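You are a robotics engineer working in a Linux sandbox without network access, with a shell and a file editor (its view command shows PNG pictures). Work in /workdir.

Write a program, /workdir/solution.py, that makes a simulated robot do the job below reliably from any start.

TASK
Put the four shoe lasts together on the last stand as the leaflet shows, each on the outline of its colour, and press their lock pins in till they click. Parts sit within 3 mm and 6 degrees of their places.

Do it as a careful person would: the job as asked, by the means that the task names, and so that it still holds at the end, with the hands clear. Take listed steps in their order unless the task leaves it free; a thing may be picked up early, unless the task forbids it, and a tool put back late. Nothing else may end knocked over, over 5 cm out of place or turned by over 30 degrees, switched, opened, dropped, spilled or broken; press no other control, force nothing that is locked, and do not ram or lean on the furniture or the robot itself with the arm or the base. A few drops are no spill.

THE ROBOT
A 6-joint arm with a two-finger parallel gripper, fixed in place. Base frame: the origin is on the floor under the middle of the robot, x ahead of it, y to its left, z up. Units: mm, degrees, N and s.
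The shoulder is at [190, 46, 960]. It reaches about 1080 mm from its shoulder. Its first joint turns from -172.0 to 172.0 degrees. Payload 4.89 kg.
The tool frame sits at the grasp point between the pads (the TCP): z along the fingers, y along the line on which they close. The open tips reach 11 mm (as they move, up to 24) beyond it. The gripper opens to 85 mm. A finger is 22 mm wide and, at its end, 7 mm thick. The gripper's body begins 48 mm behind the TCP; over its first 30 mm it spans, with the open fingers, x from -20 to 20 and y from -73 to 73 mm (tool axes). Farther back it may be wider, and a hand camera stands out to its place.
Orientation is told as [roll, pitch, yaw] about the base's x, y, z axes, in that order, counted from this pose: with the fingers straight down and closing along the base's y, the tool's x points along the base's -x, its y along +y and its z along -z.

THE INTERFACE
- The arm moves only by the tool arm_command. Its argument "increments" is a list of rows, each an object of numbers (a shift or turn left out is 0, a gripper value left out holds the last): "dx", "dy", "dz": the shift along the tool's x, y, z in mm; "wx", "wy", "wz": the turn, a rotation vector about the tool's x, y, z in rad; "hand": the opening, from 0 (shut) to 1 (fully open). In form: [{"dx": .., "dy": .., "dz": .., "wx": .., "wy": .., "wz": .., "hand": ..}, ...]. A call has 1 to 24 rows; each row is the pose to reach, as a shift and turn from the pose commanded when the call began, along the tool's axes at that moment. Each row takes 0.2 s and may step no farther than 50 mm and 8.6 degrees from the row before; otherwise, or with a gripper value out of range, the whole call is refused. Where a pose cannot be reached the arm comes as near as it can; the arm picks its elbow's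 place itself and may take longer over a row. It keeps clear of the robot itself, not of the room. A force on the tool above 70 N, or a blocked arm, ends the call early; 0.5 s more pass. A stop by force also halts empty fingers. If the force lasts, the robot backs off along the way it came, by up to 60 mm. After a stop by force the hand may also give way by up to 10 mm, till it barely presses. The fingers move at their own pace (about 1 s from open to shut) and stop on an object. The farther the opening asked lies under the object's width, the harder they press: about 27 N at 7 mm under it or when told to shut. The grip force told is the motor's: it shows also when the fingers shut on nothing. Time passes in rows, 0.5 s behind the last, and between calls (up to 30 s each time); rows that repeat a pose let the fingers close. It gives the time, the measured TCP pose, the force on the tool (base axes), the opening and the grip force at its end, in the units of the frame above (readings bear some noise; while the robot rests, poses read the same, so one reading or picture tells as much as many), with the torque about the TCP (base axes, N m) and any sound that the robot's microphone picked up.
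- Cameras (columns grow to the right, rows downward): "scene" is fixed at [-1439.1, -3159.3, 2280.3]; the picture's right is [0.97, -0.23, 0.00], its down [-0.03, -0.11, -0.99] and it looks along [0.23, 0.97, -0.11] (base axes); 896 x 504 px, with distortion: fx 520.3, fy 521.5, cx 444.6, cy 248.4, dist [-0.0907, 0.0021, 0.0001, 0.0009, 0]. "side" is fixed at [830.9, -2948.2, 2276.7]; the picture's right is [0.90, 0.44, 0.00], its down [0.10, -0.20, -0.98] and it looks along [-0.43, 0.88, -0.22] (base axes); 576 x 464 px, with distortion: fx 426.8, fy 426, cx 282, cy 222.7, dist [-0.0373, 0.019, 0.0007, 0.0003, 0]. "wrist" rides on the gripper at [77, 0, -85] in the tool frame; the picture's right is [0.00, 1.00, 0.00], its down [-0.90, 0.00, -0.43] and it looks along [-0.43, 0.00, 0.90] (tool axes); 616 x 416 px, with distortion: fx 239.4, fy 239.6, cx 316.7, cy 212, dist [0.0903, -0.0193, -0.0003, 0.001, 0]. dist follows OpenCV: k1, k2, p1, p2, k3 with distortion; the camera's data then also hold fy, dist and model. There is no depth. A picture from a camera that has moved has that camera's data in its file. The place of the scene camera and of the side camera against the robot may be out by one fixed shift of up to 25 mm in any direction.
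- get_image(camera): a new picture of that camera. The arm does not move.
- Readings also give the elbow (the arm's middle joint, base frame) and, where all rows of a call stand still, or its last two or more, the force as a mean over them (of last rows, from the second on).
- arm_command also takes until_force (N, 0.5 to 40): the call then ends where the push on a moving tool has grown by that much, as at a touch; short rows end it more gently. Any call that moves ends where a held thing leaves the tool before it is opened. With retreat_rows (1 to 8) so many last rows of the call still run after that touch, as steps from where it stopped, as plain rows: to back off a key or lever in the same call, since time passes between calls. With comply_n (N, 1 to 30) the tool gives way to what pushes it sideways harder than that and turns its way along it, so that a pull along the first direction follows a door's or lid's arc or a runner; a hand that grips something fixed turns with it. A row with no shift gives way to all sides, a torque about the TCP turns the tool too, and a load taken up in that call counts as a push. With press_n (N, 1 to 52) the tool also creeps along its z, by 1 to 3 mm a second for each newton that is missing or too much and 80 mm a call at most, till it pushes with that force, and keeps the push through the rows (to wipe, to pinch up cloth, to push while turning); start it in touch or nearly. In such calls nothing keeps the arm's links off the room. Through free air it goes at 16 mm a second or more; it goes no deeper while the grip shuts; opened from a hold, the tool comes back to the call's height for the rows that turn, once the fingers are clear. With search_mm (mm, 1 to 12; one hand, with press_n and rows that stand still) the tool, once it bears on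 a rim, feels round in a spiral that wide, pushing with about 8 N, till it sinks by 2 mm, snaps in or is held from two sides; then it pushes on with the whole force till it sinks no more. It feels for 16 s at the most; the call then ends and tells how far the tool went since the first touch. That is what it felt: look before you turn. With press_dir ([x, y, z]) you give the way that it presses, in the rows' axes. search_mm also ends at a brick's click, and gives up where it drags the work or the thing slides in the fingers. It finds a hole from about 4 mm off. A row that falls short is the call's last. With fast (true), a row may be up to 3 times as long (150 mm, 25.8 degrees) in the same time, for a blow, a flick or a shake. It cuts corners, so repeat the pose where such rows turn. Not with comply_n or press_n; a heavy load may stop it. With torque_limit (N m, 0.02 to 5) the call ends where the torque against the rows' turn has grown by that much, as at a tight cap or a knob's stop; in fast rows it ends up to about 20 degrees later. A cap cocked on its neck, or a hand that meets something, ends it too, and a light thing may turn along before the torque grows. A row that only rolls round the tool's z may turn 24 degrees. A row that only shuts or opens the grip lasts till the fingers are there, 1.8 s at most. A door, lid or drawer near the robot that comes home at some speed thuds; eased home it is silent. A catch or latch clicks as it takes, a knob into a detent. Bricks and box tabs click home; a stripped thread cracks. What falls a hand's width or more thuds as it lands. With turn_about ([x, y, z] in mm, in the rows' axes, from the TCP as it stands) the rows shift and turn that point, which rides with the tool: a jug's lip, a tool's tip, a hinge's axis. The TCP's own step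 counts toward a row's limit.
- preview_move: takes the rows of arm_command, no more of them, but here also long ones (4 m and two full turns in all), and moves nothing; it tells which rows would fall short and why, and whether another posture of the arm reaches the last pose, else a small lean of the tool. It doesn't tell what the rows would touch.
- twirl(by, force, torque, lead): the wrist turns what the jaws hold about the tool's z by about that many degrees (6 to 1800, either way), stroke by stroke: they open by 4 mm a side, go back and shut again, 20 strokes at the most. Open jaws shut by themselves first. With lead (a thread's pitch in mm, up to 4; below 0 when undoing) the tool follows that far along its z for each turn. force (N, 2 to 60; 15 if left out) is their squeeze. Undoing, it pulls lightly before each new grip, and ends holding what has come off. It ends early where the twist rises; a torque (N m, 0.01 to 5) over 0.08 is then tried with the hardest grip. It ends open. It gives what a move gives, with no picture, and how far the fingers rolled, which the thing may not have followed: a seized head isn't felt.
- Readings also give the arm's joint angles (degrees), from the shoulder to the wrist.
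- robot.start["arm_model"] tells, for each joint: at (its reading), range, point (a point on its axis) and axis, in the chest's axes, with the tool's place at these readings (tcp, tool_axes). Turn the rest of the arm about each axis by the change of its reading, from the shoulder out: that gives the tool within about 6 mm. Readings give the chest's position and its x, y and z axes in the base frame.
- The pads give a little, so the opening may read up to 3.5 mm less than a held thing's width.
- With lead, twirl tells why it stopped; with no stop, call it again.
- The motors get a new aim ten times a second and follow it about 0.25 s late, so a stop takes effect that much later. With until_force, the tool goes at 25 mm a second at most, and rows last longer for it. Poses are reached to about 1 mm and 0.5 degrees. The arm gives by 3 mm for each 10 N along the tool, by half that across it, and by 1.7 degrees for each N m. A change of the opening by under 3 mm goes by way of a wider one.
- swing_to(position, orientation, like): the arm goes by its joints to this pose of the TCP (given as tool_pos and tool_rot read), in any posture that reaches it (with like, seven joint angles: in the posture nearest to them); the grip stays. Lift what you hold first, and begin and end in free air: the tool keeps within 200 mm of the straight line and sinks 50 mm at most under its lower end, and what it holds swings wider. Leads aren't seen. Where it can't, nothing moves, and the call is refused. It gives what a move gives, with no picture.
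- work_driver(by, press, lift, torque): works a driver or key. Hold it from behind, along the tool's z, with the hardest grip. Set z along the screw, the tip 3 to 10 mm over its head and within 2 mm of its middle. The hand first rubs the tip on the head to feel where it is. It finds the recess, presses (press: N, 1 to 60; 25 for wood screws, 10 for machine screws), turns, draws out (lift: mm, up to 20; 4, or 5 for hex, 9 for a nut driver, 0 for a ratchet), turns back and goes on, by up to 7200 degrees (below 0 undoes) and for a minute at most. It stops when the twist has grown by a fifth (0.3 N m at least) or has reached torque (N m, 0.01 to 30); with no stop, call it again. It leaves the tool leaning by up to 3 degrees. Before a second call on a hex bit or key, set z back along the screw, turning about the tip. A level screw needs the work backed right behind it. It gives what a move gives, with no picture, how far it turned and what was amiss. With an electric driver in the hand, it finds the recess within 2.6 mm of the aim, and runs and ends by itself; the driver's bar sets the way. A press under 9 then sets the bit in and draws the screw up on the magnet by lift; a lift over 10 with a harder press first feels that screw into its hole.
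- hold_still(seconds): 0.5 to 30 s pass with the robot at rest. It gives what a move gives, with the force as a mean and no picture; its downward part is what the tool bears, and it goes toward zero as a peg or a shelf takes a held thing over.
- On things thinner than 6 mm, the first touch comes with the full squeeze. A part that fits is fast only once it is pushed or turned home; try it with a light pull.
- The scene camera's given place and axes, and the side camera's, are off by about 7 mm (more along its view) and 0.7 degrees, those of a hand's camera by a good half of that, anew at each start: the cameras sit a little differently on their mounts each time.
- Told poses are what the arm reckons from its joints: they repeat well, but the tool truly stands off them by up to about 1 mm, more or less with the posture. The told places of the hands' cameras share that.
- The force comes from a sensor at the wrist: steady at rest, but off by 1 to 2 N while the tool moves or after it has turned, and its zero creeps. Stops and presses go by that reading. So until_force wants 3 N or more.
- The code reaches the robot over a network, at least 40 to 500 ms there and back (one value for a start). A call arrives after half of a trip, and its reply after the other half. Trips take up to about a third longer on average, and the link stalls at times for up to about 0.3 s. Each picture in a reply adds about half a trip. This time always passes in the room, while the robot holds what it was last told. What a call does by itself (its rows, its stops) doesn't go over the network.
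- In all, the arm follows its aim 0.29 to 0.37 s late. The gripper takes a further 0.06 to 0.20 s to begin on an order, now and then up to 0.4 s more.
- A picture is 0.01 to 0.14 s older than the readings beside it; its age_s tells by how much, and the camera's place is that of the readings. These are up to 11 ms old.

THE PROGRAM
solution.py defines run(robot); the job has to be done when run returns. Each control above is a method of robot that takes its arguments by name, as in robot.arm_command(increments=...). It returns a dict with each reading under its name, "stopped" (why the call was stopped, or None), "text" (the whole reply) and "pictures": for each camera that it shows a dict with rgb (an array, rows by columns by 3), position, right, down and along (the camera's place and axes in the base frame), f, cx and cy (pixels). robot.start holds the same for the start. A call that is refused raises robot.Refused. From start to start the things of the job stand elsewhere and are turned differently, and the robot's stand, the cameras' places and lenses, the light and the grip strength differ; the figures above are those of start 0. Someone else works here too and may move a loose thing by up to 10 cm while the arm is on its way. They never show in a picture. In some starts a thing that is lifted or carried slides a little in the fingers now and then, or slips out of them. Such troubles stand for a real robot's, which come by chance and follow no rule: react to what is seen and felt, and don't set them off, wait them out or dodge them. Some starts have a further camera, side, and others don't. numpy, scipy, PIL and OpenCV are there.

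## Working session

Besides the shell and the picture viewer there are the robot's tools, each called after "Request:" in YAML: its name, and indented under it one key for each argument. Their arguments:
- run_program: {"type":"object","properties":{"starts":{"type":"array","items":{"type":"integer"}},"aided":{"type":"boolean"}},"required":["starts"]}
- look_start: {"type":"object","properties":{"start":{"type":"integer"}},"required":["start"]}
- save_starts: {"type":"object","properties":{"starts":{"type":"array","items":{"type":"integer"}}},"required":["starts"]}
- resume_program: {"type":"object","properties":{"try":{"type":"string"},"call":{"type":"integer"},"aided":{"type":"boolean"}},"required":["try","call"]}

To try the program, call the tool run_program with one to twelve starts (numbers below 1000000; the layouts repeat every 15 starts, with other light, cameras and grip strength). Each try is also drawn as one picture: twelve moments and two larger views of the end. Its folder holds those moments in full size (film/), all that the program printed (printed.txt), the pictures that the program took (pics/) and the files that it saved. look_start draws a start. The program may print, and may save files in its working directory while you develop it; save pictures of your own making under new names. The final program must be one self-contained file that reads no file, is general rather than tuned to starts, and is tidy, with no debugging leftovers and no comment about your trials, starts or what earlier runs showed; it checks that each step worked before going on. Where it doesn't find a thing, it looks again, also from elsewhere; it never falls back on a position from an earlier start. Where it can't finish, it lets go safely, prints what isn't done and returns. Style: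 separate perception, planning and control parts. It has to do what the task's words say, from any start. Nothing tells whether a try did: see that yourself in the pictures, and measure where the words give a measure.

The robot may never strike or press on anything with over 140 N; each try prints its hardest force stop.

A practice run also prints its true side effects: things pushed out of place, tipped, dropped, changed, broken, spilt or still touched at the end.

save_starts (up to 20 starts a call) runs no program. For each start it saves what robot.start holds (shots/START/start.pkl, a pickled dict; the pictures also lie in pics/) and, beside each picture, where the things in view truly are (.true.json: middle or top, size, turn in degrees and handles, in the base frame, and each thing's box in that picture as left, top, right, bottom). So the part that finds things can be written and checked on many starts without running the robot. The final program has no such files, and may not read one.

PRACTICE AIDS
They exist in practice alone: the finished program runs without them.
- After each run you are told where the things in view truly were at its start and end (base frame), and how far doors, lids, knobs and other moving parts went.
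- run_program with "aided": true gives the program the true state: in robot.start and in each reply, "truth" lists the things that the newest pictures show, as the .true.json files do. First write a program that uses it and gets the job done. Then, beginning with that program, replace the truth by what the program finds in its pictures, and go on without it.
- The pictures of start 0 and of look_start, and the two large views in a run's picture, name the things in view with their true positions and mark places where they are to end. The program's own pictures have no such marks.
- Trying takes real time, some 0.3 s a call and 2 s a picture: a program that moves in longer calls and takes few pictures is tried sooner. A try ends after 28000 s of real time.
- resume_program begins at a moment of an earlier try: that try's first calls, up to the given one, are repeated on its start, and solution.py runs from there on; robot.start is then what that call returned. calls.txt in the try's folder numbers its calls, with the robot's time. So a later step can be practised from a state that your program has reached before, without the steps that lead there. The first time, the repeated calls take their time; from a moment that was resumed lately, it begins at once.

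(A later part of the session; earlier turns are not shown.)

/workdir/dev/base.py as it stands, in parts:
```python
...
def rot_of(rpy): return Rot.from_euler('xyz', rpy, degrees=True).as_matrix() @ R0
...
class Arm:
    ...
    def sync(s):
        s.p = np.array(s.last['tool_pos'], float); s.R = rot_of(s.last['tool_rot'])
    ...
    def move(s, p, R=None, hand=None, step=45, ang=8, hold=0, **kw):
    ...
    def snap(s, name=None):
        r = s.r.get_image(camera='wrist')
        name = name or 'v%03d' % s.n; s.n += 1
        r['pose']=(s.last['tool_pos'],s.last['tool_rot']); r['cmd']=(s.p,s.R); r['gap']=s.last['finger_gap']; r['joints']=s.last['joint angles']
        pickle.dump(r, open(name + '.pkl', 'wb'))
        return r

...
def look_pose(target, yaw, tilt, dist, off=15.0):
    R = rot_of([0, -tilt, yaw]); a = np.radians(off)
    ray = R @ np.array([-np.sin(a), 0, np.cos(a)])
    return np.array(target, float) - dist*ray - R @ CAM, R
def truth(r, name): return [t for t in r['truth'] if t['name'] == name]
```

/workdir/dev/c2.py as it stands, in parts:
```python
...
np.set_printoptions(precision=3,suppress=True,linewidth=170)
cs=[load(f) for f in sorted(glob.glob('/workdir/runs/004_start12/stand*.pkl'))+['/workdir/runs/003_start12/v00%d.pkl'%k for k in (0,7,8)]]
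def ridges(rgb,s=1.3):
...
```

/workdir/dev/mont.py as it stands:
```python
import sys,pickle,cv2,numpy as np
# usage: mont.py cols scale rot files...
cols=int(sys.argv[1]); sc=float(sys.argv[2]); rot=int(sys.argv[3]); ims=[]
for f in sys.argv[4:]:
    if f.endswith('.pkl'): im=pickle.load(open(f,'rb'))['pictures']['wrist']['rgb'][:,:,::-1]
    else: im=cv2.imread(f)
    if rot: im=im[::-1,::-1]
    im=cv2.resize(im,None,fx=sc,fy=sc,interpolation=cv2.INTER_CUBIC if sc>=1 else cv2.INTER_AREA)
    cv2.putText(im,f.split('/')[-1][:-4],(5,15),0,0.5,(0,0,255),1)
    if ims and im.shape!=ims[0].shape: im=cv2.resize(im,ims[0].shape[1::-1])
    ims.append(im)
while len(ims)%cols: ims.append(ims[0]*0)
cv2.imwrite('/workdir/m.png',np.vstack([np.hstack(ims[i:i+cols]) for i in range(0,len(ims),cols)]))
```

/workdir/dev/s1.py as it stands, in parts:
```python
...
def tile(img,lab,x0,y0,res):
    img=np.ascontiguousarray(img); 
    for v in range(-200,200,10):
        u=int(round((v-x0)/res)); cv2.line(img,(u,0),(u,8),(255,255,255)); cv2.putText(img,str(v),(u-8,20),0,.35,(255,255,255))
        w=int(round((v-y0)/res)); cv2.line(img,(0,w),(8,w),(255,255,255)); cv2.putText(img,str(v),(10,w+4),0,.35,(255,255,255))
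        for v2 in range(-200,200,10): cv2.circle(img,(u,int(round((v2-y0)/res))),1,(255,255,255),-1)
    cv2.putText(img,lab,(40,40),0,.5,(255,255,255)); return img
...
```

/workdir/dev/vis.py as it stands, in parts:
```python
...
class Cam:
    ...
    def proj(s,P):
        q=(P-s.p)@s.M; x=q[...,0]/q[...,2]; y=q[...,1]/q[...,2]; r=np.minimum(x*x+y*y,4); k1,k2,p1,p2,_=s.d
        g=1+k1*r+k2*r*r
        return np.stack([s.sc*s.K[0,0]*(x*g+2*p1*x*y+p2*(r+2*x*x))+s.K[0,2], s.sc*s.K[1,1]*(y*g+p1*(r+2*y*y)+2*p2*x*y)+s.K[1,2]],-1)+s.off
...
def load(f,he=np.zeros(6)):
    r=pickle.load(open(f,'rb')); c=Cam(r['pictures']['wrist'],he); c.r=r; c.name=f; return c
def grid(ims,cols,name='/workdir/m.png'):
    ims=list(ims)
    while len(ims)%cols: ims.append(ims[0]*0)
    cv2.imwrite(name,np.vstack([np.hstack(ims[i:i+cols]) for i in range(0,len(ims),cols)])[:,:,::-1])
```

View /workdir/m.png

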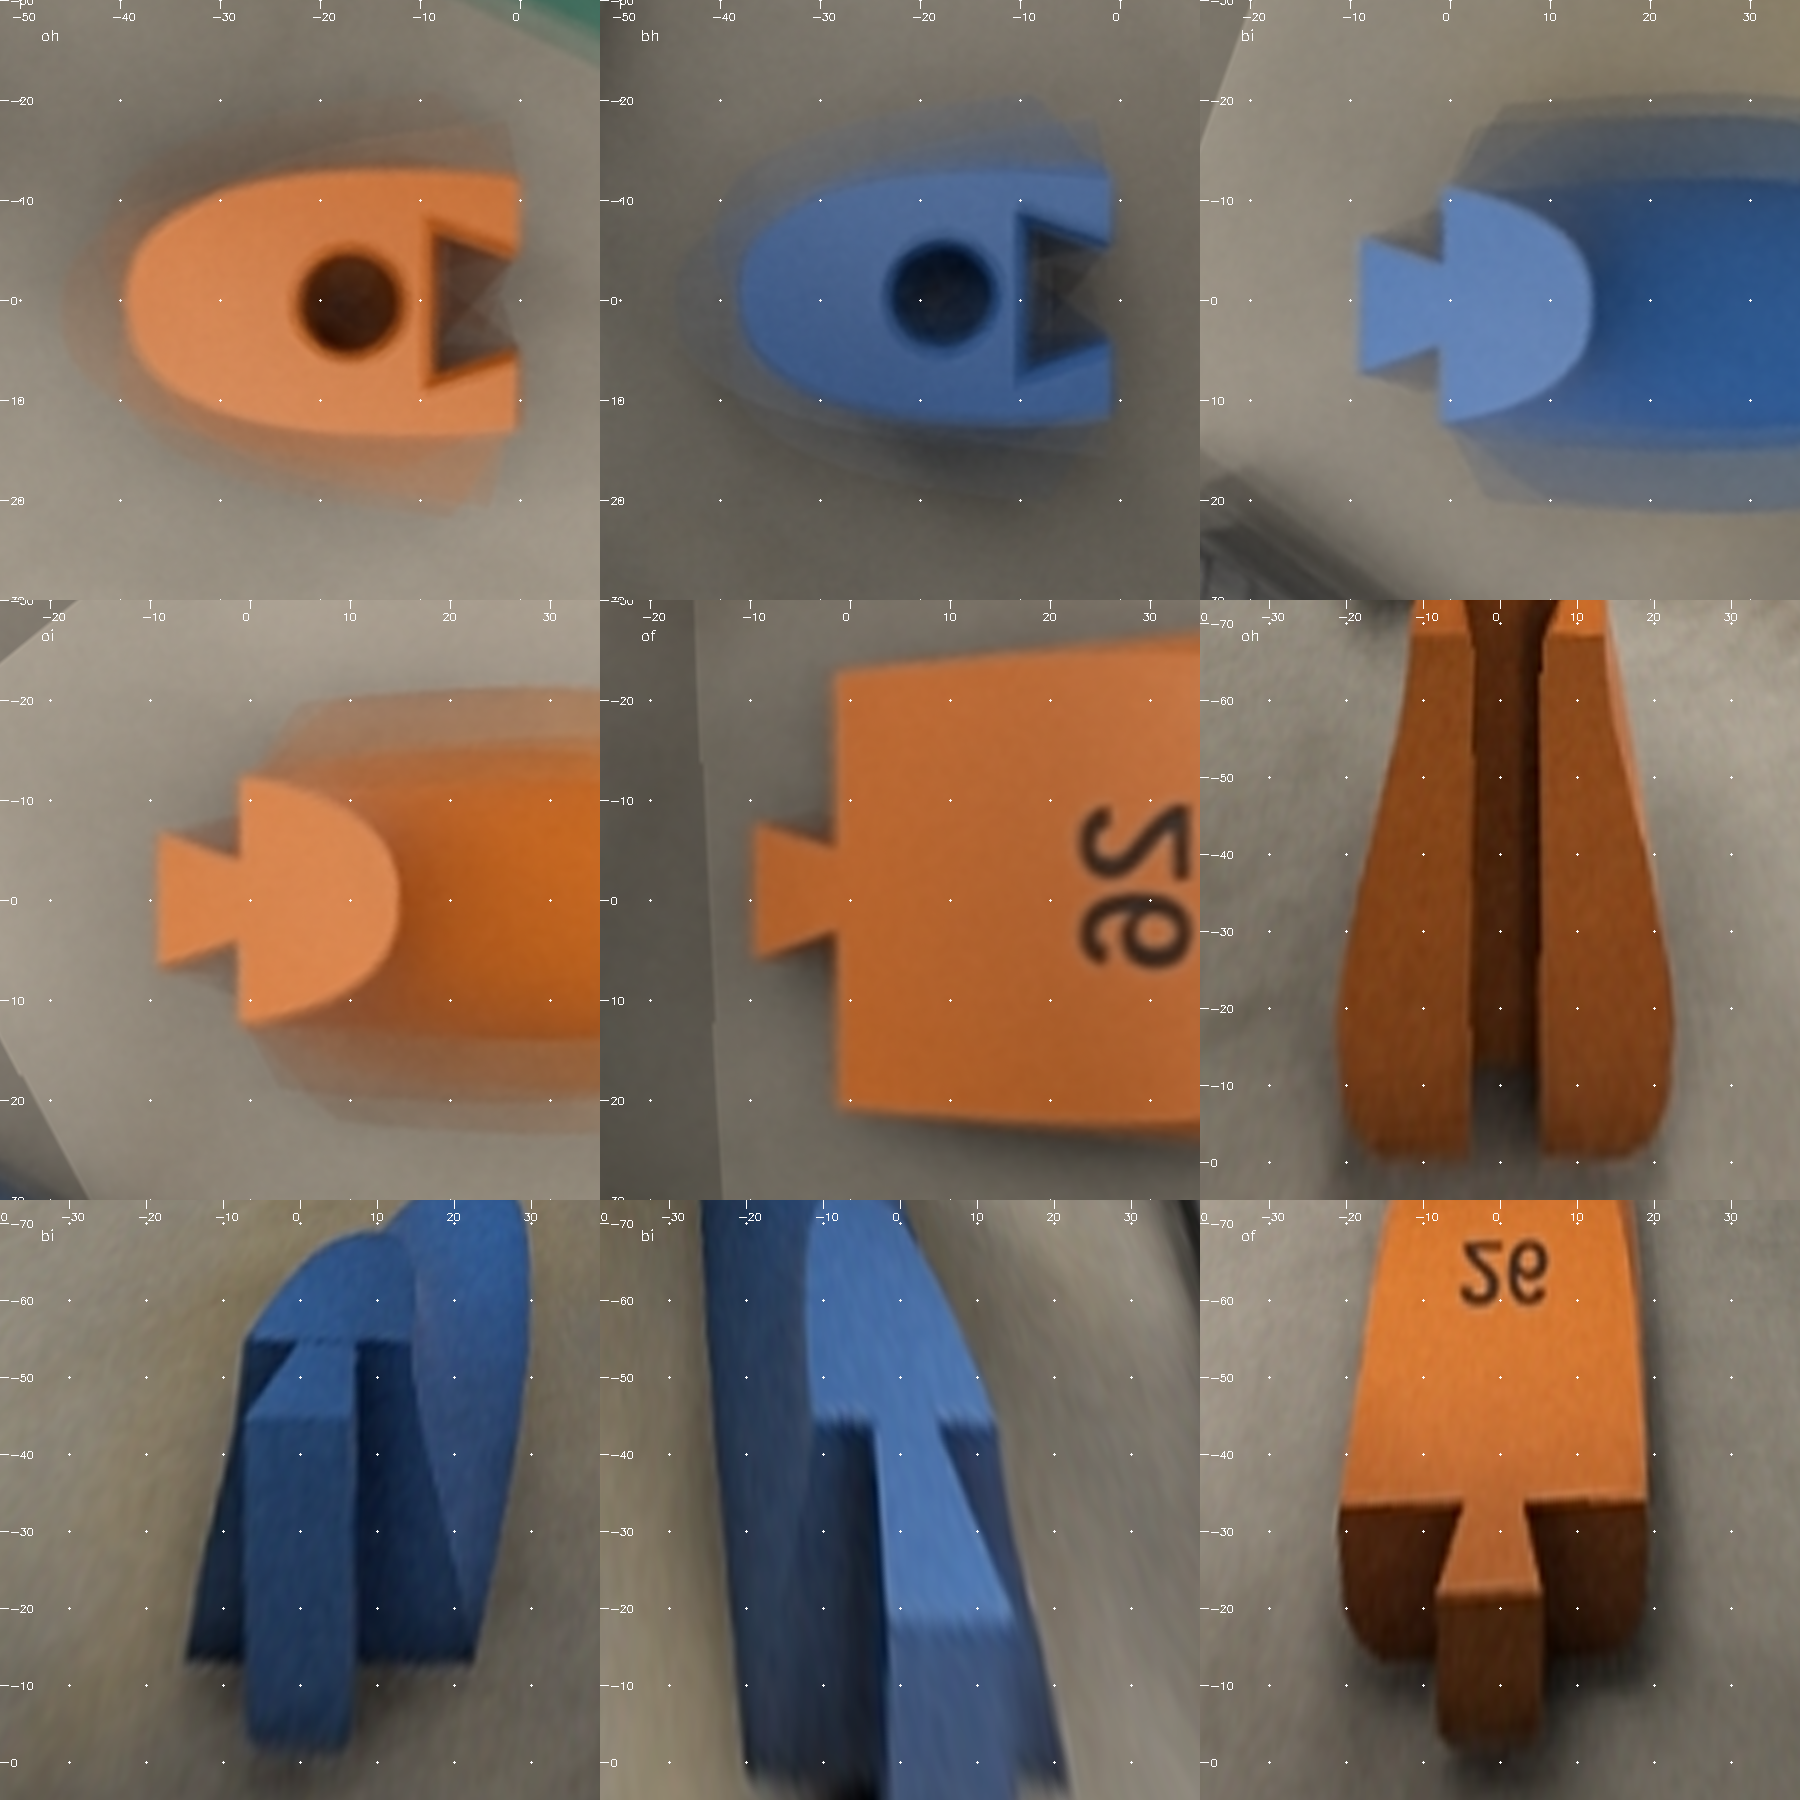

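```bash
cd /workdir; cat > dev/e3.py <<'EOF'
def run(robot):
    a = Arm(robot)
    def go(p,R,name):
        r=a.move(p,R,hold=2)
        if np.linalg.norm(p-np.array(r['tool_pos']))>3: print(name,p,r['text']); a.sync()
        a.snap(name)
    k=0
    for p in [(680,-80,1000),(680,60,1000),(680,130,1000),(560,130,1000),(560,-80,1000),(560,-280,1000),(680,-280,1000),(680,-200,920),(680,-80,920),(680,40,920),(680,-80,1100)]:
        go(np.array(p,float),rot_of([0,0,0]),'trans%02d'%k); k+=1
    for nm,short,tilt,zmin in [('yellow last forepart','yf',35,800),('green instep block','gi',25,812),('blue instep block','bj',38,822),('green last heel','gh',38,835),('orange last forepart','og',40,835),('blue last forepart','bf',38,835),('orange last heel','ok',40,830)]:
        c=np.array(truth(robot.start,nm)[0]['centre'])
        a.move([c[0]-30,c[1],1000],rot_of([0,0,0]))
        j1=a.last['joint angles'][0]
        yaws=j1+np.array([-150,-110,-75,-45,-15,15,45,75,110,150]); k=0
        a.move([c[0]-30,c[1],950],rot_of([0,0,j1-80])); a.move([c[0]-30,c[1],950],rot_of([0,0,j1-150]))
        for yaw in yaws:
            d=110
            while True:
                p,R=look_pose(c,yaw,tilt if abs(yaw-j1)<(80 if c[0]<700 else 50) else 0,d,25)
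                if p[2]>zmin: break
                d+=3
            go(p,R,short+'%02d'%k); k+=1
        a.move([c[0]-30,c[1],950],rot_of([0,0,j1+80]));a.move([c[0]-30,c[1],1000],rot_of([0,0,0]))
    a.move([620,-80,900],rot_of([0,0,0]))
    for h in (.8,.6,.4,.2,0,1):
        r=a.move(a.p,hand=h); print(r['text']); a.snap('hand%02d'%(h*10))
EOF
cat dev/base.py dev/e3.py > solution.py
```

```text
(no output)
```

Request:
run_program:
  starts: [12]
  aided: true

```text
start 12: the program ran to its end; ended at 378 s after 210 calls; force stops 0; side effects: none; picture: runs/005_start12/film.png
truly, at the start (base frame, mm): green last heel middle [523.0, 240.0, 774.0], turned -53.0 degrees; green last forepart middle [952.0, -467.0, 751.0], turned 78.0 degrees; green instep block middle [823.0, 278.0, 763.0], turned -174.0 degrees; yellow last heel middle [748.0, -406.0, 774.0], turned 87.0 degrees; yellow last forepart middle [738.0, 422.0, 751.0], turned 180.0 degrees; yellow instep block middle [716.0, -324.0, 763.0], turned 58.0 degrees; blue last heel middle [542.0, 322.0, 774.0], turned 40.0 degrees; blue last forepart middle [613.0, -509.0, 751.0], turned -98.0 degrees; blue instep block middle [725.0, 163.0, 763.0], turned 143.0 degrees; orange last heel middle [510.0, -372.0, 774.0], turned -116.0 degrees; orange last forepart middle [538.0, 141.0, 751.0], turned 4.0 degrees; orange instep block middle [715.0, -518.0, 763.0], turned 44.0 degrees; lock pin middle [511.0, -297.0, 755.0], turned 99.0 degrees; lock pin middle [576.0, -271.0, 755.0], turned -21.0 degrees; lock pin middle [629.0, -403.0, 755.0], turned -107.0 degrees; lock pin middle [803.0, -266.0, 755.0], turned 76.0 degrees
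truly, at the end (base frame, mm): green last heel middle [523.0, 240.0, 774.0], turned -53.0 degrees; green last forepart middle [952.0, -467.0, 751.0], turned 78.0 degrees; green instep block middle [823.0, 278.0, 763.0], turned -174.0 degrees; yellow last heel middle [748.0, -406.0, 774.0], turned 87.0 degrees; yellow last forepart middle [738.0, 422.0, 751.0], turned 180.0 degrees; yellow instep block middle [716.0, -324.0, 763.0], turned 58.0 degrees; blue last heel middle [542.0, 322.0, 774.0], turned 40.0 degrees; blue last forepart middle [613.0, -509.0, 751.0], turned -98.0 degrees; blue instep block middle [725.0, 163.0, 763.0], turned 143.0 degrees; orange last heel middle [510.0, -372.0, 774.0], turned -116.0 degrees; orange last forepart middle [538.0, 141.0, 751.0], turned 4.0 degrees; orange instep block middle [715.0, -518.0, 763.0], turned 44.0 degrees; lock pin middle [511.0, -297.0, 755.0], turned 99.0 degrees; lock pin middle [576.0, -271.0, 755.0], turned -21.0 degrees; lock pin middle [629.0, -403.0, 755.0], turned -107.0 degrees; lock pin middle [803.0, -266.0, 755.0], turned 76.0 degrees
inger_gap: 68.4
grasp_force: 0.0
joint angles: [-21.7, 17.4, 0.0, 107.2, 124.6, 90.1, -22.0]
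elbow: [181.0, -41.0, 1365.7]
joints allow a turn about the tool's z of: [190.0, -150.0]
chest position: [-0.1, 0.1, 959.9]
chest axes: [[1.0, 0.0, 0.0], [0.0, 1.0, 0.0], [0.0, 0.0, 1.0]]
t: 366.8
tool_pos: [620.2, -79.6, 901.0]
tool_rot: [-0.1, 0.0, 0.2]
contact_force: [0.5, -0.3, 0.3]
mean force: [0.41, -0.31, 0.36]
ft_torque: [0.05, 0.06, 0.0]
finger_gap: 51.2
grasp_force: 0.1
joint angles: [-21.7, 17.4, 0.0, 107.2, 124.6, 90.1, -22.0]
elbow: [181.0, -41.0, 1365.7]
joints allow a turn about the tool's z of: [190.0, -150.0]
chest position: [-0.1, 0.1, 959.9]
chest axes: [[1.0, 0.0, 0.0], [0.0, 1.0, 0.0], [0.0, 0.0, 1.0]]
t: 369.2
tool_pos: [620.2, -79.6, 901.0]
tool_rot: [-0.1, 0.0, 0.2]
contact_force: [0.3, -0.4, -0.1]
mean force: [0.31, -0.37, 0.13]
ft_torque: [0.08, 0.03, 0.01]
finger_gap: 34.0
grasp_force: 0.0
joint angles: [-21.7, 17.4, 0.0, 107.2, 124.6, 90.1, -22.0]
elbow: [181.0, -41.0, 1365.7]
joints allow a turn about the tool's z of: [190.0, -150.0]
chest position: [-0.1, 0.1, 959.9]
chest axes: [[1.0, 0.0, 0.0], [0.0, 1.0, 0.0], [0.0, 0.0, 1.0]]
t: 371.8
tool_pos: [620.2, -79.6, 901.0]
tool_rot: [-0.1, 0.0, 0.2]
contact_force: [0.1, -0.6, 0.1]
mean force: [0.25, -0.54, 0.22]
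ft_torque: [0.09, 0.01, 0.01]
finger_gap: 17.2
grasp_force: 0.1
joint angles: [-21.7, 17.4, 0.0, 107.2, 124.6, 90.1, -22.0]
elbow: [181.0, -41.0, 1365.7]
joints allow a turn about the tool's z of: [190.0, -150.0]
chest position: [-0.1, 0.1, 959.9]
chest axes: [[1.0, 0.0, 0.0], [0.0, 1.0, 0.0], [0.0, 0.0, 1.0]]
t: 374.2
tool_pos: [620.2, -79.6, 901.0]
tool_rot: [-0.1, 0.0, 0.2]
contact_force: [0.2, -0.6, 0.2]
mean force: [0.27, -0.5, 0.23]
ft_torque: [0.09, 0.02, 0.01]
finger_gap: 0.0
grasp_force: 18.7
joint angles: [-21.7, 17.4, 0.0, 107.2, 124.6, 90.1, -22.0]
elbow: [181.0, -41.0, 1365.7]
joints allow a turn about the tool's z of: [190.0, -150.0]
chest position: [-0.1, 0.1, 959.9]
chest axes: [[1.0, 0.0, 0.0], [0.0, 1.0, 0.0], [0.0, 0.0, 1.0]]
t: 377.4
tool_pos: [620.2, -79.6, 901.1]
tool_rot: [-0.1, 0.0, 0.2]
contact_force: [0.4, -0.5, 0.3]
mean force: [0.24, -0.56, 0.28]
ft_torque: [0.08, 0.05, 0.02]
finger_gap: 85.2
grasp_force: 0.1
joint angles: [-21.7, 17.4, 0.0, 107.2, 124.6, 90.1, -22.0]
elbow: [181.0, -41.0, 1365.7]
joints allow a turn about the tool's z of: [190.0, -150.0]
chest position: [-0.1, 0.1, 959.9]
chest axes: [[1.0, 0.0, 0.0], [0.0, 1.0, 0.0], [0.0, 0.0, 1.0]]
```

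```bash
cd /workdir; head -40 runs/005_start12/printed.txt
```

```text
og05 [441.16508742 113.78093364 835.50180027] t: 243.8
tool_pos: [440.6, 136.8, 835.2]
tool_rot: [0.1, -40.0, 2.4]
contact_force: [0.4, -0.4, -0.6]
ft_torque: [0.09, 0.05, 0.01]
finger_gap: 85.2
grasp_force: 0.0
joint angles: [-1.0, 24.4, 0.0, 159.9, 224.4, 87.7, -2.6]
elbow: [236.0, 4.1, 1346.9]
out of reach, approached as far as the arm can: row 3 (row 3: the arm would meet the robot's body; short by 10.0 mm and 6.0 degrees)
joints allow a turn about the tool's z of: [170.0, -170.0]
chest position: [-0.1, 0.1, 959.9]
chest axes: [[1.0, -0.0001, 0.0], [0.0001, 1.0, 0.0], [0.0, 0.0, 1.0]]
og06 [467.74803891  69.01014078 835.50180027] t: 245.8
tool_pos: [441.2, 135.4, 834.9]
tool_rot: [0.1, -40.1, 2.8]
contact_force: [0.4, 0.0, -0.4]
ft_torque: [0.06, 0.05, -0.05]
finger_gap: 85.2
grasp_force: 0.1
joint angles: [-1.7, 24.5, 0.0, 160.1, 224.5, 87.0, -3.5]
elbow: [236.0, 2.0, 1347.2]
out of reach, approached as far as the arm can: row 1 (row 1: the arm would meet the robot's body; short by 11.0 mm and 7.0 degrees)
joints allow a turn about the tool's z of: [170.0, -170.0]
chest position: [-0.1, 0.1, 959.9]
chest axes: [[1.0, 0.0, 0.0], [0.0, 1.0, 0.0], [0.0, 0.0, 1.0]]
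og07 [513.15494665  43.52897255 835.50180027] t: 247.8
tool_pos: [441.2, 135.4, 834.9]
tool_rot: [0.1, -40.1, 2.8]
contact_force: [0.8, -0.5, -0.5]
ft_torque: [0.12, 0.08, 0.01]
finger_gap: 85.2
grasp_force: 0.2
joint angles: [-1.7, 24.5, 0.0, 160.1, 224.5, 87.0, -3.5]
elbow: [236.0, 2.0, 1347.2]
out of reach, approached as far as the arm can: row 1 (row 1: the arm would meet the robot's body; short by 12.0 mm and 7.0 degrees)
joints allow a turn about the tool's z of: [170.0, -170.0]
chest position: [-0.1, 0.1, 959.9]
chest axes: [[1.0, 0.0, 0.0], [0.0, 1.0, 0.0], [0.0, 0.0, 1.0]]
t: 364.4
```

```bash
cd /workdir; python dev/mont.py 3 1 1 runs/005_start12/hand*.pkl runs/005_start12/{yf04,yf06,gi04,bj04,gh03,gh06,bf04,bf06,ok06}.pkl
```

```text
(no output)
```

View /workdir/m.png

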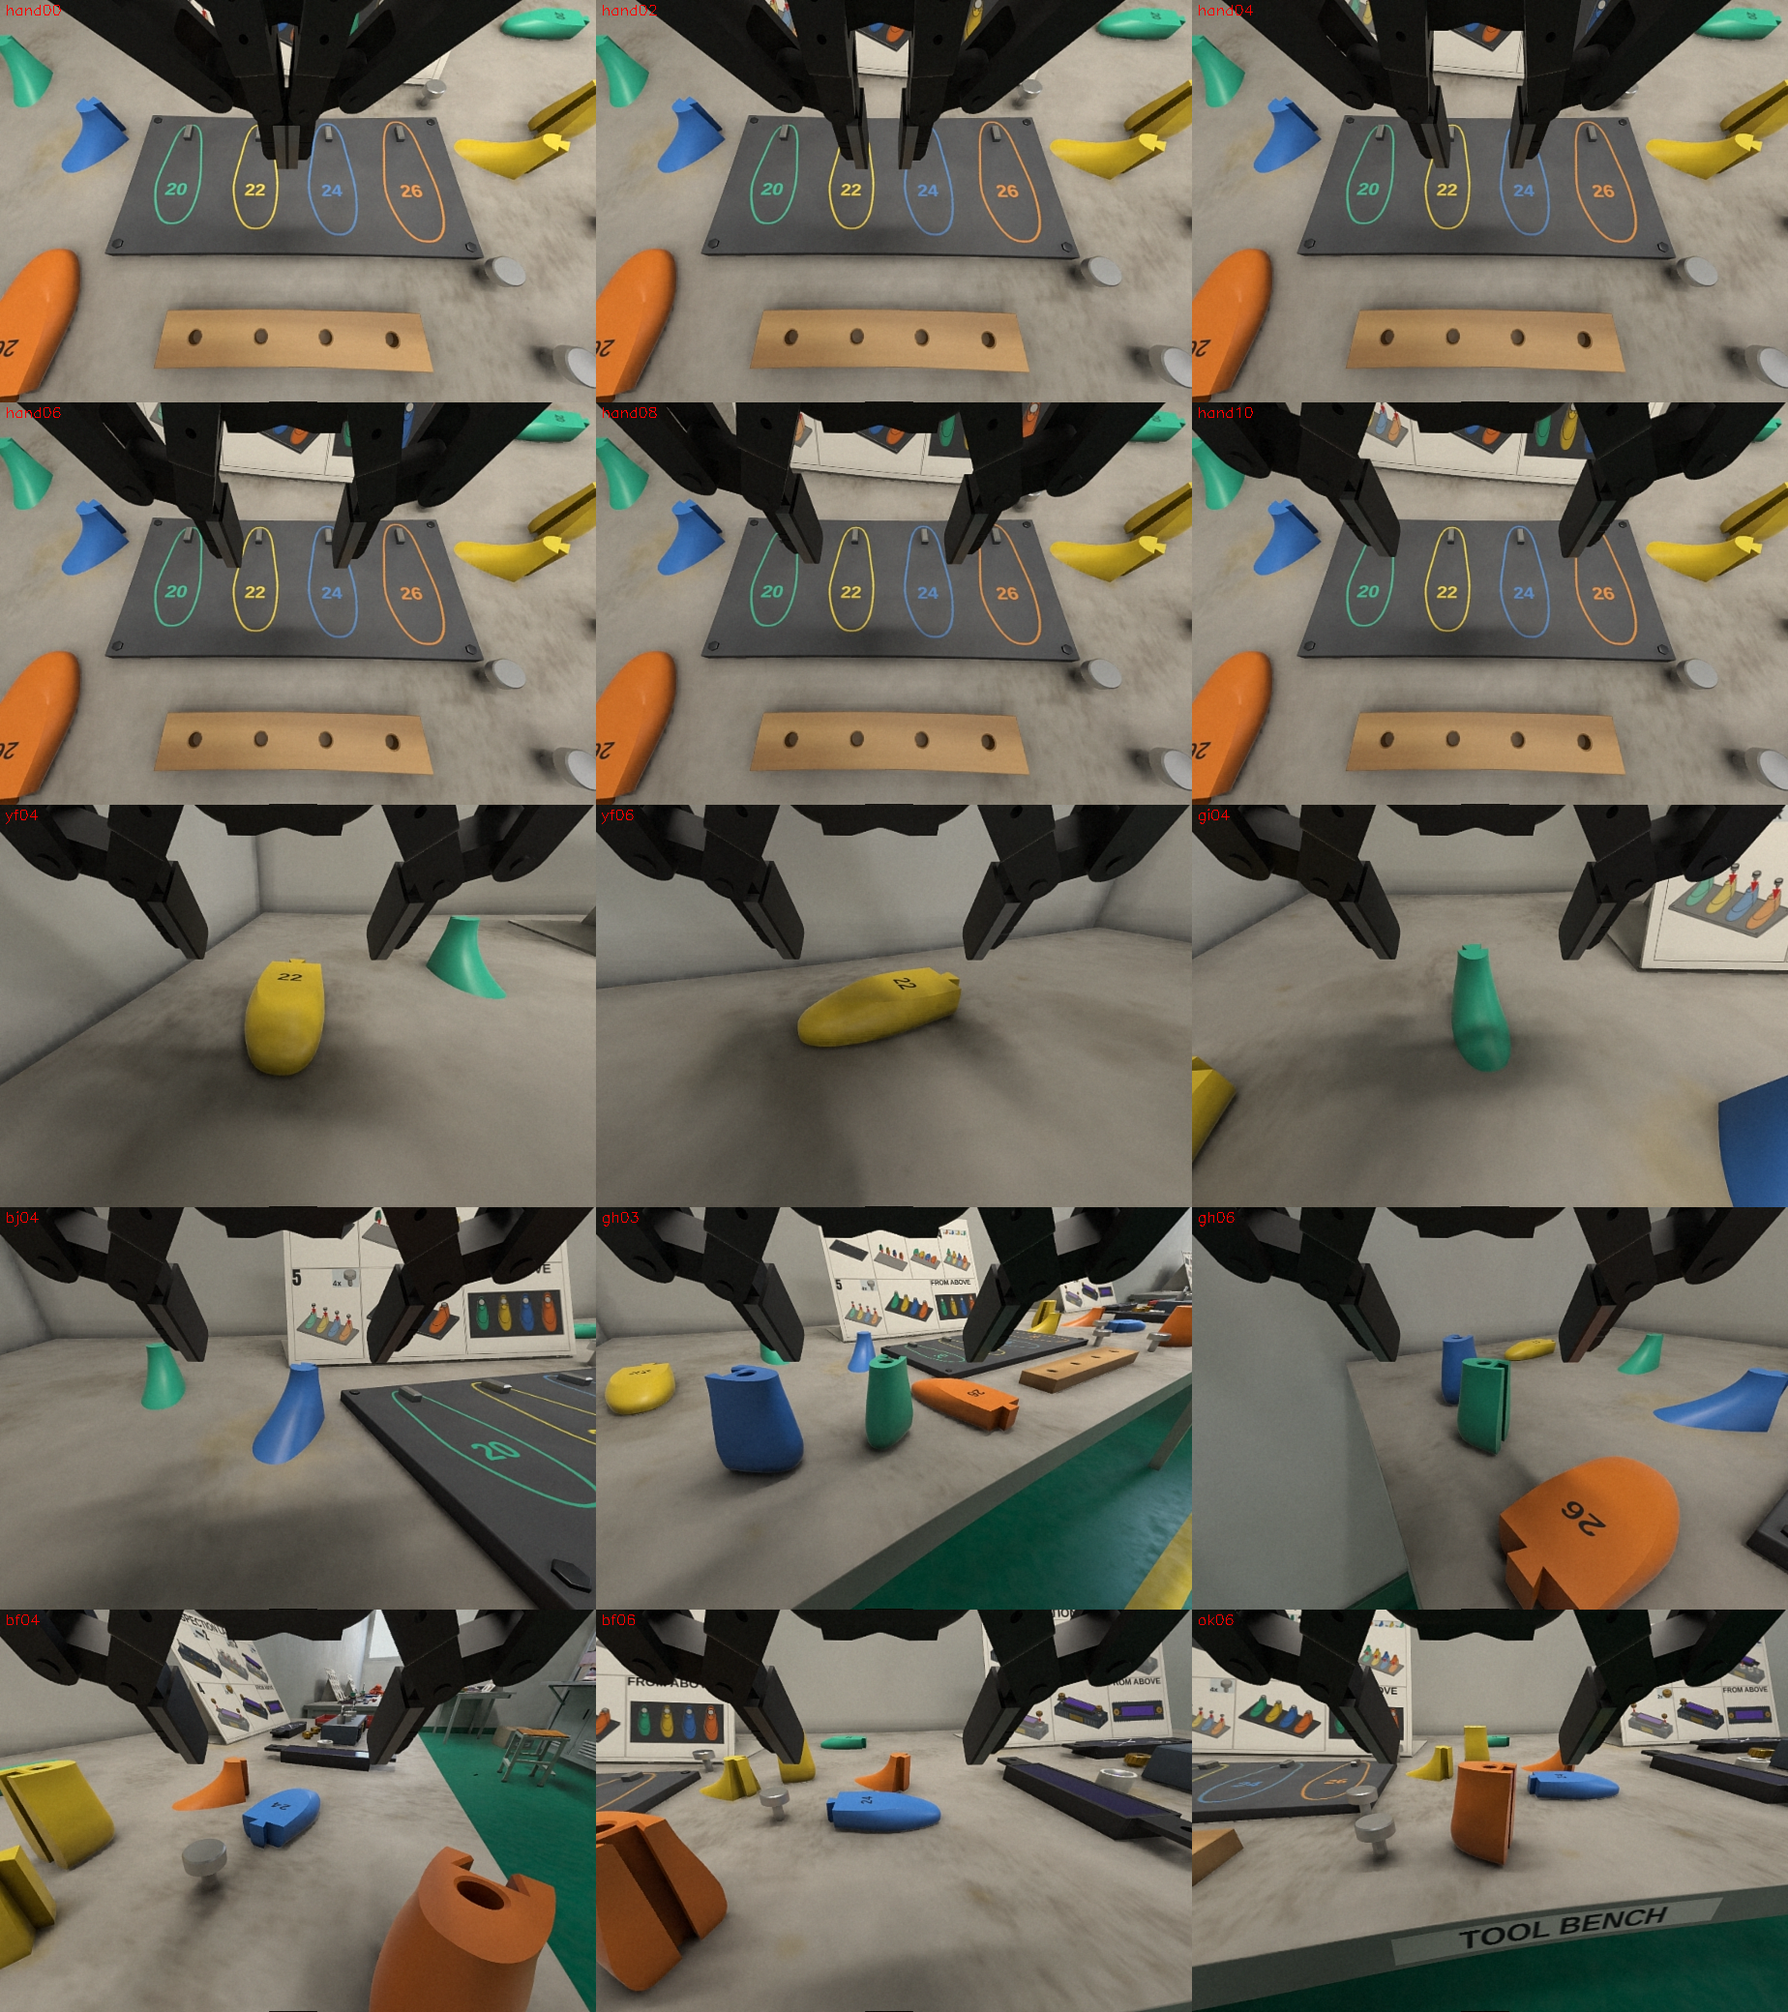

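```bash
cd /workdir/dev; sed -i "s#for k in (0,7,8)\]\]#for k in (0,7,8)]+sorted(glob.glob('/workdir/runs/005_start12/trans*.pkl'))]#" c2.py; sed -i 's/^x2=/pickle.dump(x,open("cal12c.pkl","wb"));o,a=res(x,True);print([np.std(o[V==i]).round(2) for i in range(len(cs))]);sys.exit()\nx2=/' c3.py; python c3.py
```

```text
[752.173  -2.503   0.063  -4.978   0.472   0.423  -0.234  -0.246  -0.265   0.127 712.865 -85.379 179.959  87.894   7.962  -0.      0.003   0.005] 0.20971477081578768
[np.float64(0.13), np.float64(0.21), np.float64(0.17), np.float64(0.25), np.float64(0.16), np.float64(0.31), np.float64(0.16), np.float64(0.16), np.float64(0.26), np.float64(0.23), np.float64(0.2), np.float64(0.18), np.float64(0.26), np.float64(0.4), np.float64(0.19), np.float64(0.14), np.float64(0.11), np.float64(0.14), np.float64(0.14), np.float64(0.23), np.float64(0.24), np.float64(0.26), np.float64(0.24), np.float64(0.22), np.float64(0.12), np.float64(0.22), np.float64(0.12), np.float64(0.16), np.float64(0.33)]
```

```bash
cd /workdir/dev; cat > s2.py <<'EOF'
import os; os.environ['OMP_NUM_THREADS']='1'; os.environ['OPENBLAS_NUM_THREADS']='1'
from vis import *
from scipy.interpolate import CubicSpline
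np.set_printoptions(precision=2,suppress=True,linewidth=170)
kind=sys.argv[1]
he=np.array([-2.45,0.1,-4.9,0.44,0.46,-0.27])
cs=[load(f,he) for f in sorted(glob.glob('/workdir/runs/00[45]_start12/*.pkl')) if 'hand' not in f]
tr={t['name']:t for t in pickle.load(open('/workdir/runs/003_start12/v000.pkl','rb'))['truth']}
HUE=dict(green=160,yellow=51,blue=214,orange=23); SC=dict(green=134/150,yellow=142/150,blue=1,orange=158/150)
for c in cs:
    f=c.rgb.astype(np.float32); mx=f.max(2); g=f[(mx>70)&(mx<245)&(mx-f.min(2)<.2*mx)]; w=np.median(g/g.mean(1,keepdims=True),0); f/=w
    c.ab=np.stack([f[...,0]-(f[...,1]+f[...,2])/2,(f[...,1]-f[...,2])*.866],-1).astype(np.float16)
name={'h':'last heel','f':'last forepart','i':'instep block'}[kind]
if kind=='h':
    Z=np.array([0,3,9,18,30,43,56,68.]); ZZ=np.array([0,1,3,6,10,15,22,30,38,46,54,61,68.]); sg=-1
    T=np.array([[a,b,b,b,b] for a,b in zip([40,43,44.5,45,44,41.5,38.5,37.5],[16,19,20.7,21,19.5,16.5,13.3,12])],float)
if kind=='f':
    Z=np.array([0,2,6,11,16,19.5,22.]); ZZ=np.array([0,1,2.5,5,8,11,14,16,18,20,21,22.]); sg=1
    T=np.array([[a,b,b+6,b+8,b+6] for a,b in zip([85,100,105,104,96,84,73],[16,18.5,20,21,21,21,20.7])],float)
if kind=='i':
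    Z=np.array([0,4,10,18,27,37,46.]); ZZ=np.array([0,2,5,9,13,18,23,28,33,38,42,46.]); sg=1
    T=np.array([[a,b,b+2,b+2,b] for a,b in zip([73,62,49,36,25,17,14.5],[20.7,20,19,17.3,15,13,12])],float)
B=CubicSpline(Z,np.eye(len(Z)),bc_type='natural')(ZZ)
ph=np.linspace(-np.pi/2,np.pi/2,41); u=np.cos(ph); BZ=np.array([(1-u)**3,3*u*(1-u)**2,3*u*u*(1-u),u**3])
LX=np.array([0,30,55,80,106.]); LB=CubicSpline(LX,np.eye(5),bc_type='natural')
nT=T.size
p=np.r_[T.ravel(),0,0,0,0, 8.3,4,7,0,0]   # lean, tongue depth, root, tip, dh, bias px
p0=p.copy()
def verts(p,s):
    t=B@p[:nT].reshape(-1,5); x=t[:,:1]*u; y=(t[:,1:]@BZ)*np.sin(ph)
    if kind!='h': y=y+LB(x)@np.r_[0,p[nT:nT+4]]
    d,r,w,dh=p[nT+4:nT+8]; H=ZZ[-1]+dh
    V=np.stack([sg*x*s,y*s,np.broadcast_to(ZZ[:,None]*H/ZZ[-1],x.shape)],-1).reshape(-1,3)
    G=np.array([[xx,q*yy,z] for z,k in ((0,1),(1,0),(H,0)) for xx,yy in ((0,r-k),(-d+k,w-1.4*k)) for q in (-1,1)])
    return np.vstack([V,G])
n=len(ph); pieces=[np.arange(k*n,(k+2)*n) for k in range(len(ZZ)-1)]
if kind!='h': pieces.append(len(ZZ)*n+np.arange(12))
def contour(uv):
    A=[];Bq=[]; lo=np.floor(uv.min(0))-4; m=np.zeros(((np.ptp(uv,axis=0)[::-1]+10)*4).astype(int),np.uint8)
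    for pc in pieces:
        h=pc[cv2.convexHull(uv[pc].astype(np.float32),returnPoints=False)[:,0]]; A.append(h); Bq.append(np.roll(h,-1))
        cv2.fillConvexPoly(m,np.round((uv[h]-lo)*64).astype(np.int32),1,shift=4)
    a,b=np.concatenate(A),np.concatenate(Bq); d=uv[b]-uv[a]; L=np.linalg.norm(d,axis=1); cum=np.r_[0,np.cumsum(L)]
    s=np.arange(.5,cum[-1],1.5); e=np.searchsorted(cum,s)-1; t=(s-cum[e])/L[e]; q=uv[a[e]]+d[e]*t[:,None]; N=np.c_[d[e,1],-d[e,0]]/L[e,None]
    ok=np.ones(len(q),bool)
    for k in (.45,1.5,3):
        ij=np.round((q+k*N-lo)*4).astype(int); ok&=m[ij[:,1],ij[:,0]]==0
    Tn=np.c_[-N[:,1],N[:,0]]
    for k in (-1.5,1.5):
        ij=np.round((q-N+k*Tn-lo)*4).astype(int); ok&=m[ij[:,1],ij[:,0]]==1
    return a[e][ok],b[e][ok],t[ok],q[ok],N[ok]
def measure(c,col,q,N,R):
    s=np.arange(-R-3.5,R+3.6,.5); P=(q[:,None]+N[:,None]*s[:,None]).astype(np.float32); h=np.radians(HUE[col])
    ab=cv2.remap(c.ab.astype(np.float32),P[...,0],P[...,1],cv2.INTER_LINEAR); f=ab@[np.cos(h),np.sin(h)]; o=ab@[-np.sin(h),np.cos(h)]
    g=f[:,:-2]-f[:,2:]; k=g[:,6:-6].argmax(1)+7; r=np.arange(len(q))
    ins,out=f[r,k-5],f[r,k+5]; ok=(ins>22)&(abs(o[r,k-5])<.25*ins)&(np.hypot(out,o[r,k+5])<.3*ins)&(P.min(1)>1).all(1)&(P.max(1)<[614,414]).all(1)
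    w=np.maximum(g[r[:,None],k[:,None]-1+np.arange(-4,5)]-.25*g[r,k-1][:,None],0)+1e-9
    return s[k]+.5*(w*np.arange(-4,5)).sum(1)/w.sum(1),ok
cols=list(SC); poses=[]
for col in cols:
    t=tr[col+' '+name]; back=t['size'][0]/2 if kind=='h' else 8.3-t['size'][0]/2; a=np.radians(t['yaw'])
    poses.append([t['centre'][0]+back*np.cos(a),t['centre'][1]+back*np.sin(a),740,0,0,t['yaw']])
poses=np.array(poses); poses0=poses.copy()
def world(V,ps): return V@Rot.from_euler('xyz',ps[3:],degrees=True).as_matrix().T+ps[:3]
shift={}
for it,R in enumerate([7,7,5,4,3,2,2,1.5,1.5,1.5,1.5,1.5]):
    NP=len(p)+24; H=np.zeros((NP,NP)); g=np.zeros(NP); allr=[]; ims=[]
    for ci,col in enumerate(cols):
        V=verts(p,SC[col]); W=world(V,poses[ci])
        dW=np.stack([(world(verts(p+1e-3*e,SC[col]),poses[ci])-W)/1e-3 for e in np.eye(len(p))]+[(world(V,poses[ci]+1e-3*e)-W)/1e-3 for e in np.eye(6)],-1)
        idx=np.r_[np.arange(len(p)),len(p)+6*ci+np.arange(6)]
        for vi,c in enumerate(cs):
            q=(W-c.p)@c.M
            if q[:,2].min()<40 or np.linalg.norm(q.mean(0))>290 or (abs(q[:,:2]/q[:,2:])>[1.3,1]).any(): continue
            sh=shift.get((ci,vi),np.zeros(2))
            uv=c.proj(W)+sh; a,b,t,q,N=contour(uv); r,ok=measure(c,col,q,N,R)
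            ok&=(q[:,1]<252)|((abs(q[:,0]-318)<75)&(q[:,1]<370))
            if ok.sum()<40: continue
            if it==11 and np.ptp(uv,axis=0).max()>90:
                lo=np.round(uv.mean(0)); k=3 if kind!='f' else 2; hh=180//k
                im=cv2.warpAffine(c.rgb,np.array([[k,0,180-k*lo[0]],[0,k,180-k*lo[1]]],float),(360,360),flags=cv2.INTER_CUBIC)
                for qq,o,rr in zip(q,ok,r): cv2.circle(im,tuple(np.round((qq-lo)*k+180).astype(int)),0 if o and abs(rr)<.5 else 1,(255,255,255) if o and abs(rr)<.5 else (255,0,255) if o else (0,0,0),-1)
                ims.append(im)
            a,b,t,q,N,r=[x[ok] for x in (a,b,t,q,N,r)]; r=r-p[-1]
            P=W[a]*(1-t[:,None])+W[b]*t[:,None]; G=np.stack([((c.proj(P+1e-3*e)-c.proj(P))*N).sum(1)/1e-3 for e in np.eye(3)],1)
            J=np.einsum('ni,nij->nj',G,dW[a]*(1-t[:,None,None])+dW[b]*t[:,None,None]); J[:,len(p)-1]=1
            w=1/(1+(r/(R*.3))**2); allr.append(r); r=r+N@sh
            A=np.linalg.inv((N*w[:,None]).T@N+np.eye(2)*(300 if it<3 else 8)); C=(J*w[:,None]).T@N; gs=(N*w[:,None]).T@r
            H[np.ix_(idx,idx)]+=(J*w[:,None]).T@J-C@A@C.T; g[idx]+=(J*w[:,None]).T@r-C@A@gs
            if it>=4: shift[ci,vi]=A@gs
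    pr=np.r_[np.full(nT,.01),[.01]*7,100,1,np.tile([.01,.01,2,100,100,.01],4)]; cur=np.r_[p-p0,(poses-poses0).ravel()]
    D=np.zeros(((len(Z)-1)*3,NP))
    for k in range(len(Z)-1):
        for j in range(3): D[k*3+j,[k*5+j+1,k*5+j+2,k*5+j+6,k*5+j+7]]=np.array([1,-1,-1,1])*.7
    Pm=np.diag(pr)+D.T@D
    d=np.linalg.solve(H+Pm+np.eye(NP)*1,g-Pm@cur); p+=d[:len(p)]; poses+=d[len(p):].reshape(4,6)
    r=np.concatenate(allr); print(it,len(allr),len(r),np.median(abs(r)),np.percentile(abs(r),90))
print(np.c_[Z,p[:nT].reshape(-1,5)]); print(p[nT:]); print(poses-poses0); print([np.ptp(verts(p,s),axis=0) for s in SC.values()]); print(np.std(list(shift.values()),0))
pickle.dump((Z,ZZ,p,poses),open(f'shape_{kind}.pkl','wb'))
grid([ims[i] for i in np.linspace(0,len(ims)-1,10).astype(int)],5,f'/workdir/m_{kind}.png')
EOF
(python s2.py h > h.txt; python s2.py i > i.txt) & python s2.py f > f.txt; wait; cat h.txt f.txt i.txt; python -c "
import cv2,numpy as np
cv2.imwrite('/workdir/m.png',np.vstack([cv2.imread(f'/workdir/m_{k}.png') for k in 'hfi']))"
```

```text
0 113 26785 1.2293859285387556 2.9974209829819527
1 113 26912 0.3614394028746592 0.9789366486120096
2 113 26733 0.338158640455855 0.8682236739459966
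3 113 26733 0.33687090008711373 0.8643967784964615
4 113 26899 0.34652067144253185 0.8843865531247806
5 113 26888 0.16655605060820267 0.4739026108808882
6 113 26808 0.15845384428746023 0.4531543672142197
7 113 26845 0.15641541044387144 0.4467159873642174
8 113 26888 0.15700030818228422 0.4486594734605514
9 113 26879 0.15599415194667246 0.44841523216770773
10 113 26886 0.1559698279480803 0.44748129929058467
11 113 26871 0.1557941103419524 0.446293480736623
[[ 0.   38.56 15.34 14.43 13.7  16.28]
 [ 3.   41.72 18.39 17.28 16.81 20.  ]
 [ 9.   44.22 20.36 19.07 18.36 22.7 ]
 [18.   44.97 20.98 19.73 19.19 23.68]
 [30.   42.59 19.25 18.98 18.82 23.62]
 [43.   40.59 16.49 17.46 17.3  22.95]
 [56.   38.5  13.31 14.89 14.44 20.42]
 [68.   37.42 11.84 14.1  13.67 19.39]]
[ 0.    0.    0.    0.    8.3   4.    7.    0.06 -0.36]
[[-0.04 -1.04  0.21 -0.03 -0.06 -0.44]
 [-0.66  0.13 -0.23 -0.03 -0.1   0.59]
 [-0.47 -1.08  0.18 -0.02 -0.    0.09]
 [ 0.17 -0.38  0.16 -0.04 -0.16  0.51]]
[array([40.18, 37.38, 68.06]), array([42.58, 39.61, 68.06]), array([44.98, 41.84, 68.06]), array([47.38, 44.07, 68.06])]
[0.26 0.24]
0 85 34227 1.8122100978478477 5.721970756951773
1 85 37878 0.38983857823310164 1.2608830656650996
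2 85 38126 0.3496416425456209 0.8850990693846976
3 86 38684 0.34285652324777594 0.8703504232188093
4 86 39054 0.34948132527318154 0.8905953135956768
5 86 39350 0.23642923452491693 0.6644157091643259
6 86 39435 0.2267917085203973 0.6580882364680924
7 86 39512 0.22559540841185668 0.658666330055718
8 86 39509 0.22380693643932276 0.6645402130317684
9 86 39456 0.22186883344957137 0.6667201977771907
10 86 39481 0.22104335621387694 0.6671942002087834
11 86 39544 0.2220170570330678 0.6680367498678944
[[  0.   103.81  14.81  21.65  29.47  35.68]
 [  2.   105.82  17.04  25.43  32.56  37.79]
 [  6.   105.86  19.7   26.64  32.42  40.15]
 [ 11.   104.1   20.04  27.99  32.41  38.85]
 [ 16.    94.87  20.62  25.88  31.73  34.81]
 [ 19.5   85.29  20.99  24.47  29.67  31.83]
 [ 22.    77.47  20.63  23.47  27.9   28.93]]
[ 0.01  0.3   2.36  4.29  8.06  4.12  6.84  0.21 -0.34]
[[ 0.    0.    0.    0.    0.    0.  ]
 [-0.11 -0.43  0.1   0.08  0.38 -0.44]
 [-0.59  0.    0.02  0.14  0.16 -0.2 ]
 [-0.8  -1.35  0.33 -0.33  0.39 -0.4 ]]
[array([102.83,  46.62,  22.21]), array([108.49,  49.41,  22.21]), array([114.15,  52.19,  22.21]), array([119.81,  54.97,  22.21])]
[0.28 0.25]
0 77 16826 1.3466659813204447 4.561536032632907
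1 77 16674 0.33148657798376624 0.902135624855674
2 77 16543 0.2879816452438953 0.7097537930855974
3 77 16438 0.2888463739559189 0.6968527992747604
4 77 16476 0.3062483983516604 0.7105931979301282
5 77 16509 0.13861399792493106 0.38988773590760734
6 77 16481 0.1312373005447307 0.37813370415074443
7 77 16525 0.13140765747502242 0.37795913131246767
8 77 16439 0.1290808997530722 0.37987039196703726
9 77 16475 0.13022873751243483 0.3778654503010794
10 77 16502 0.13014862925873333 0.38042398936683464
11 77 16494 0.12934056334714217 0.37807071510110674
[[ 0.   74.69 20.29 24.42 25.19 32.41]
 [ 4.   63.79 19.95 22.17 22.92 28.61]
 [10.   49.44 18.72 19.78 20.19 24.64]
 [18.   34.9  17.06 17.32 17.19 20.71]
 [27.   24.31 14.9  14.67 14.18 17.21]
 [37.   17.53 12.73 12.3  11.42 14.2 ]
 [46.   15.21 11.71 11.88 10.55 13.2 ]]
[ 0.02  0.27  2.14  3.58  8.06  4.06  6.8  -0.02 -0.26]
[[ 0.31 -1.09 -0.3   0.07 -0.03 -0.03]
 [-0.44 -1.26 -0.32  0.04  0.02  0.35]
 [-0.02 -0.72 -0.16 -0.01  0.03  0.53]
 [-0.48 -0.44 -0.29 -0.1   0.09  0.23]]
[array([74.78, 39.84, 45.98]), array([78.76, 42.22, 45.98]), array([82.75, 44.6 , 45.98]), array([86.73, 46.98, 45.98])]
[0.26 0.21]
```

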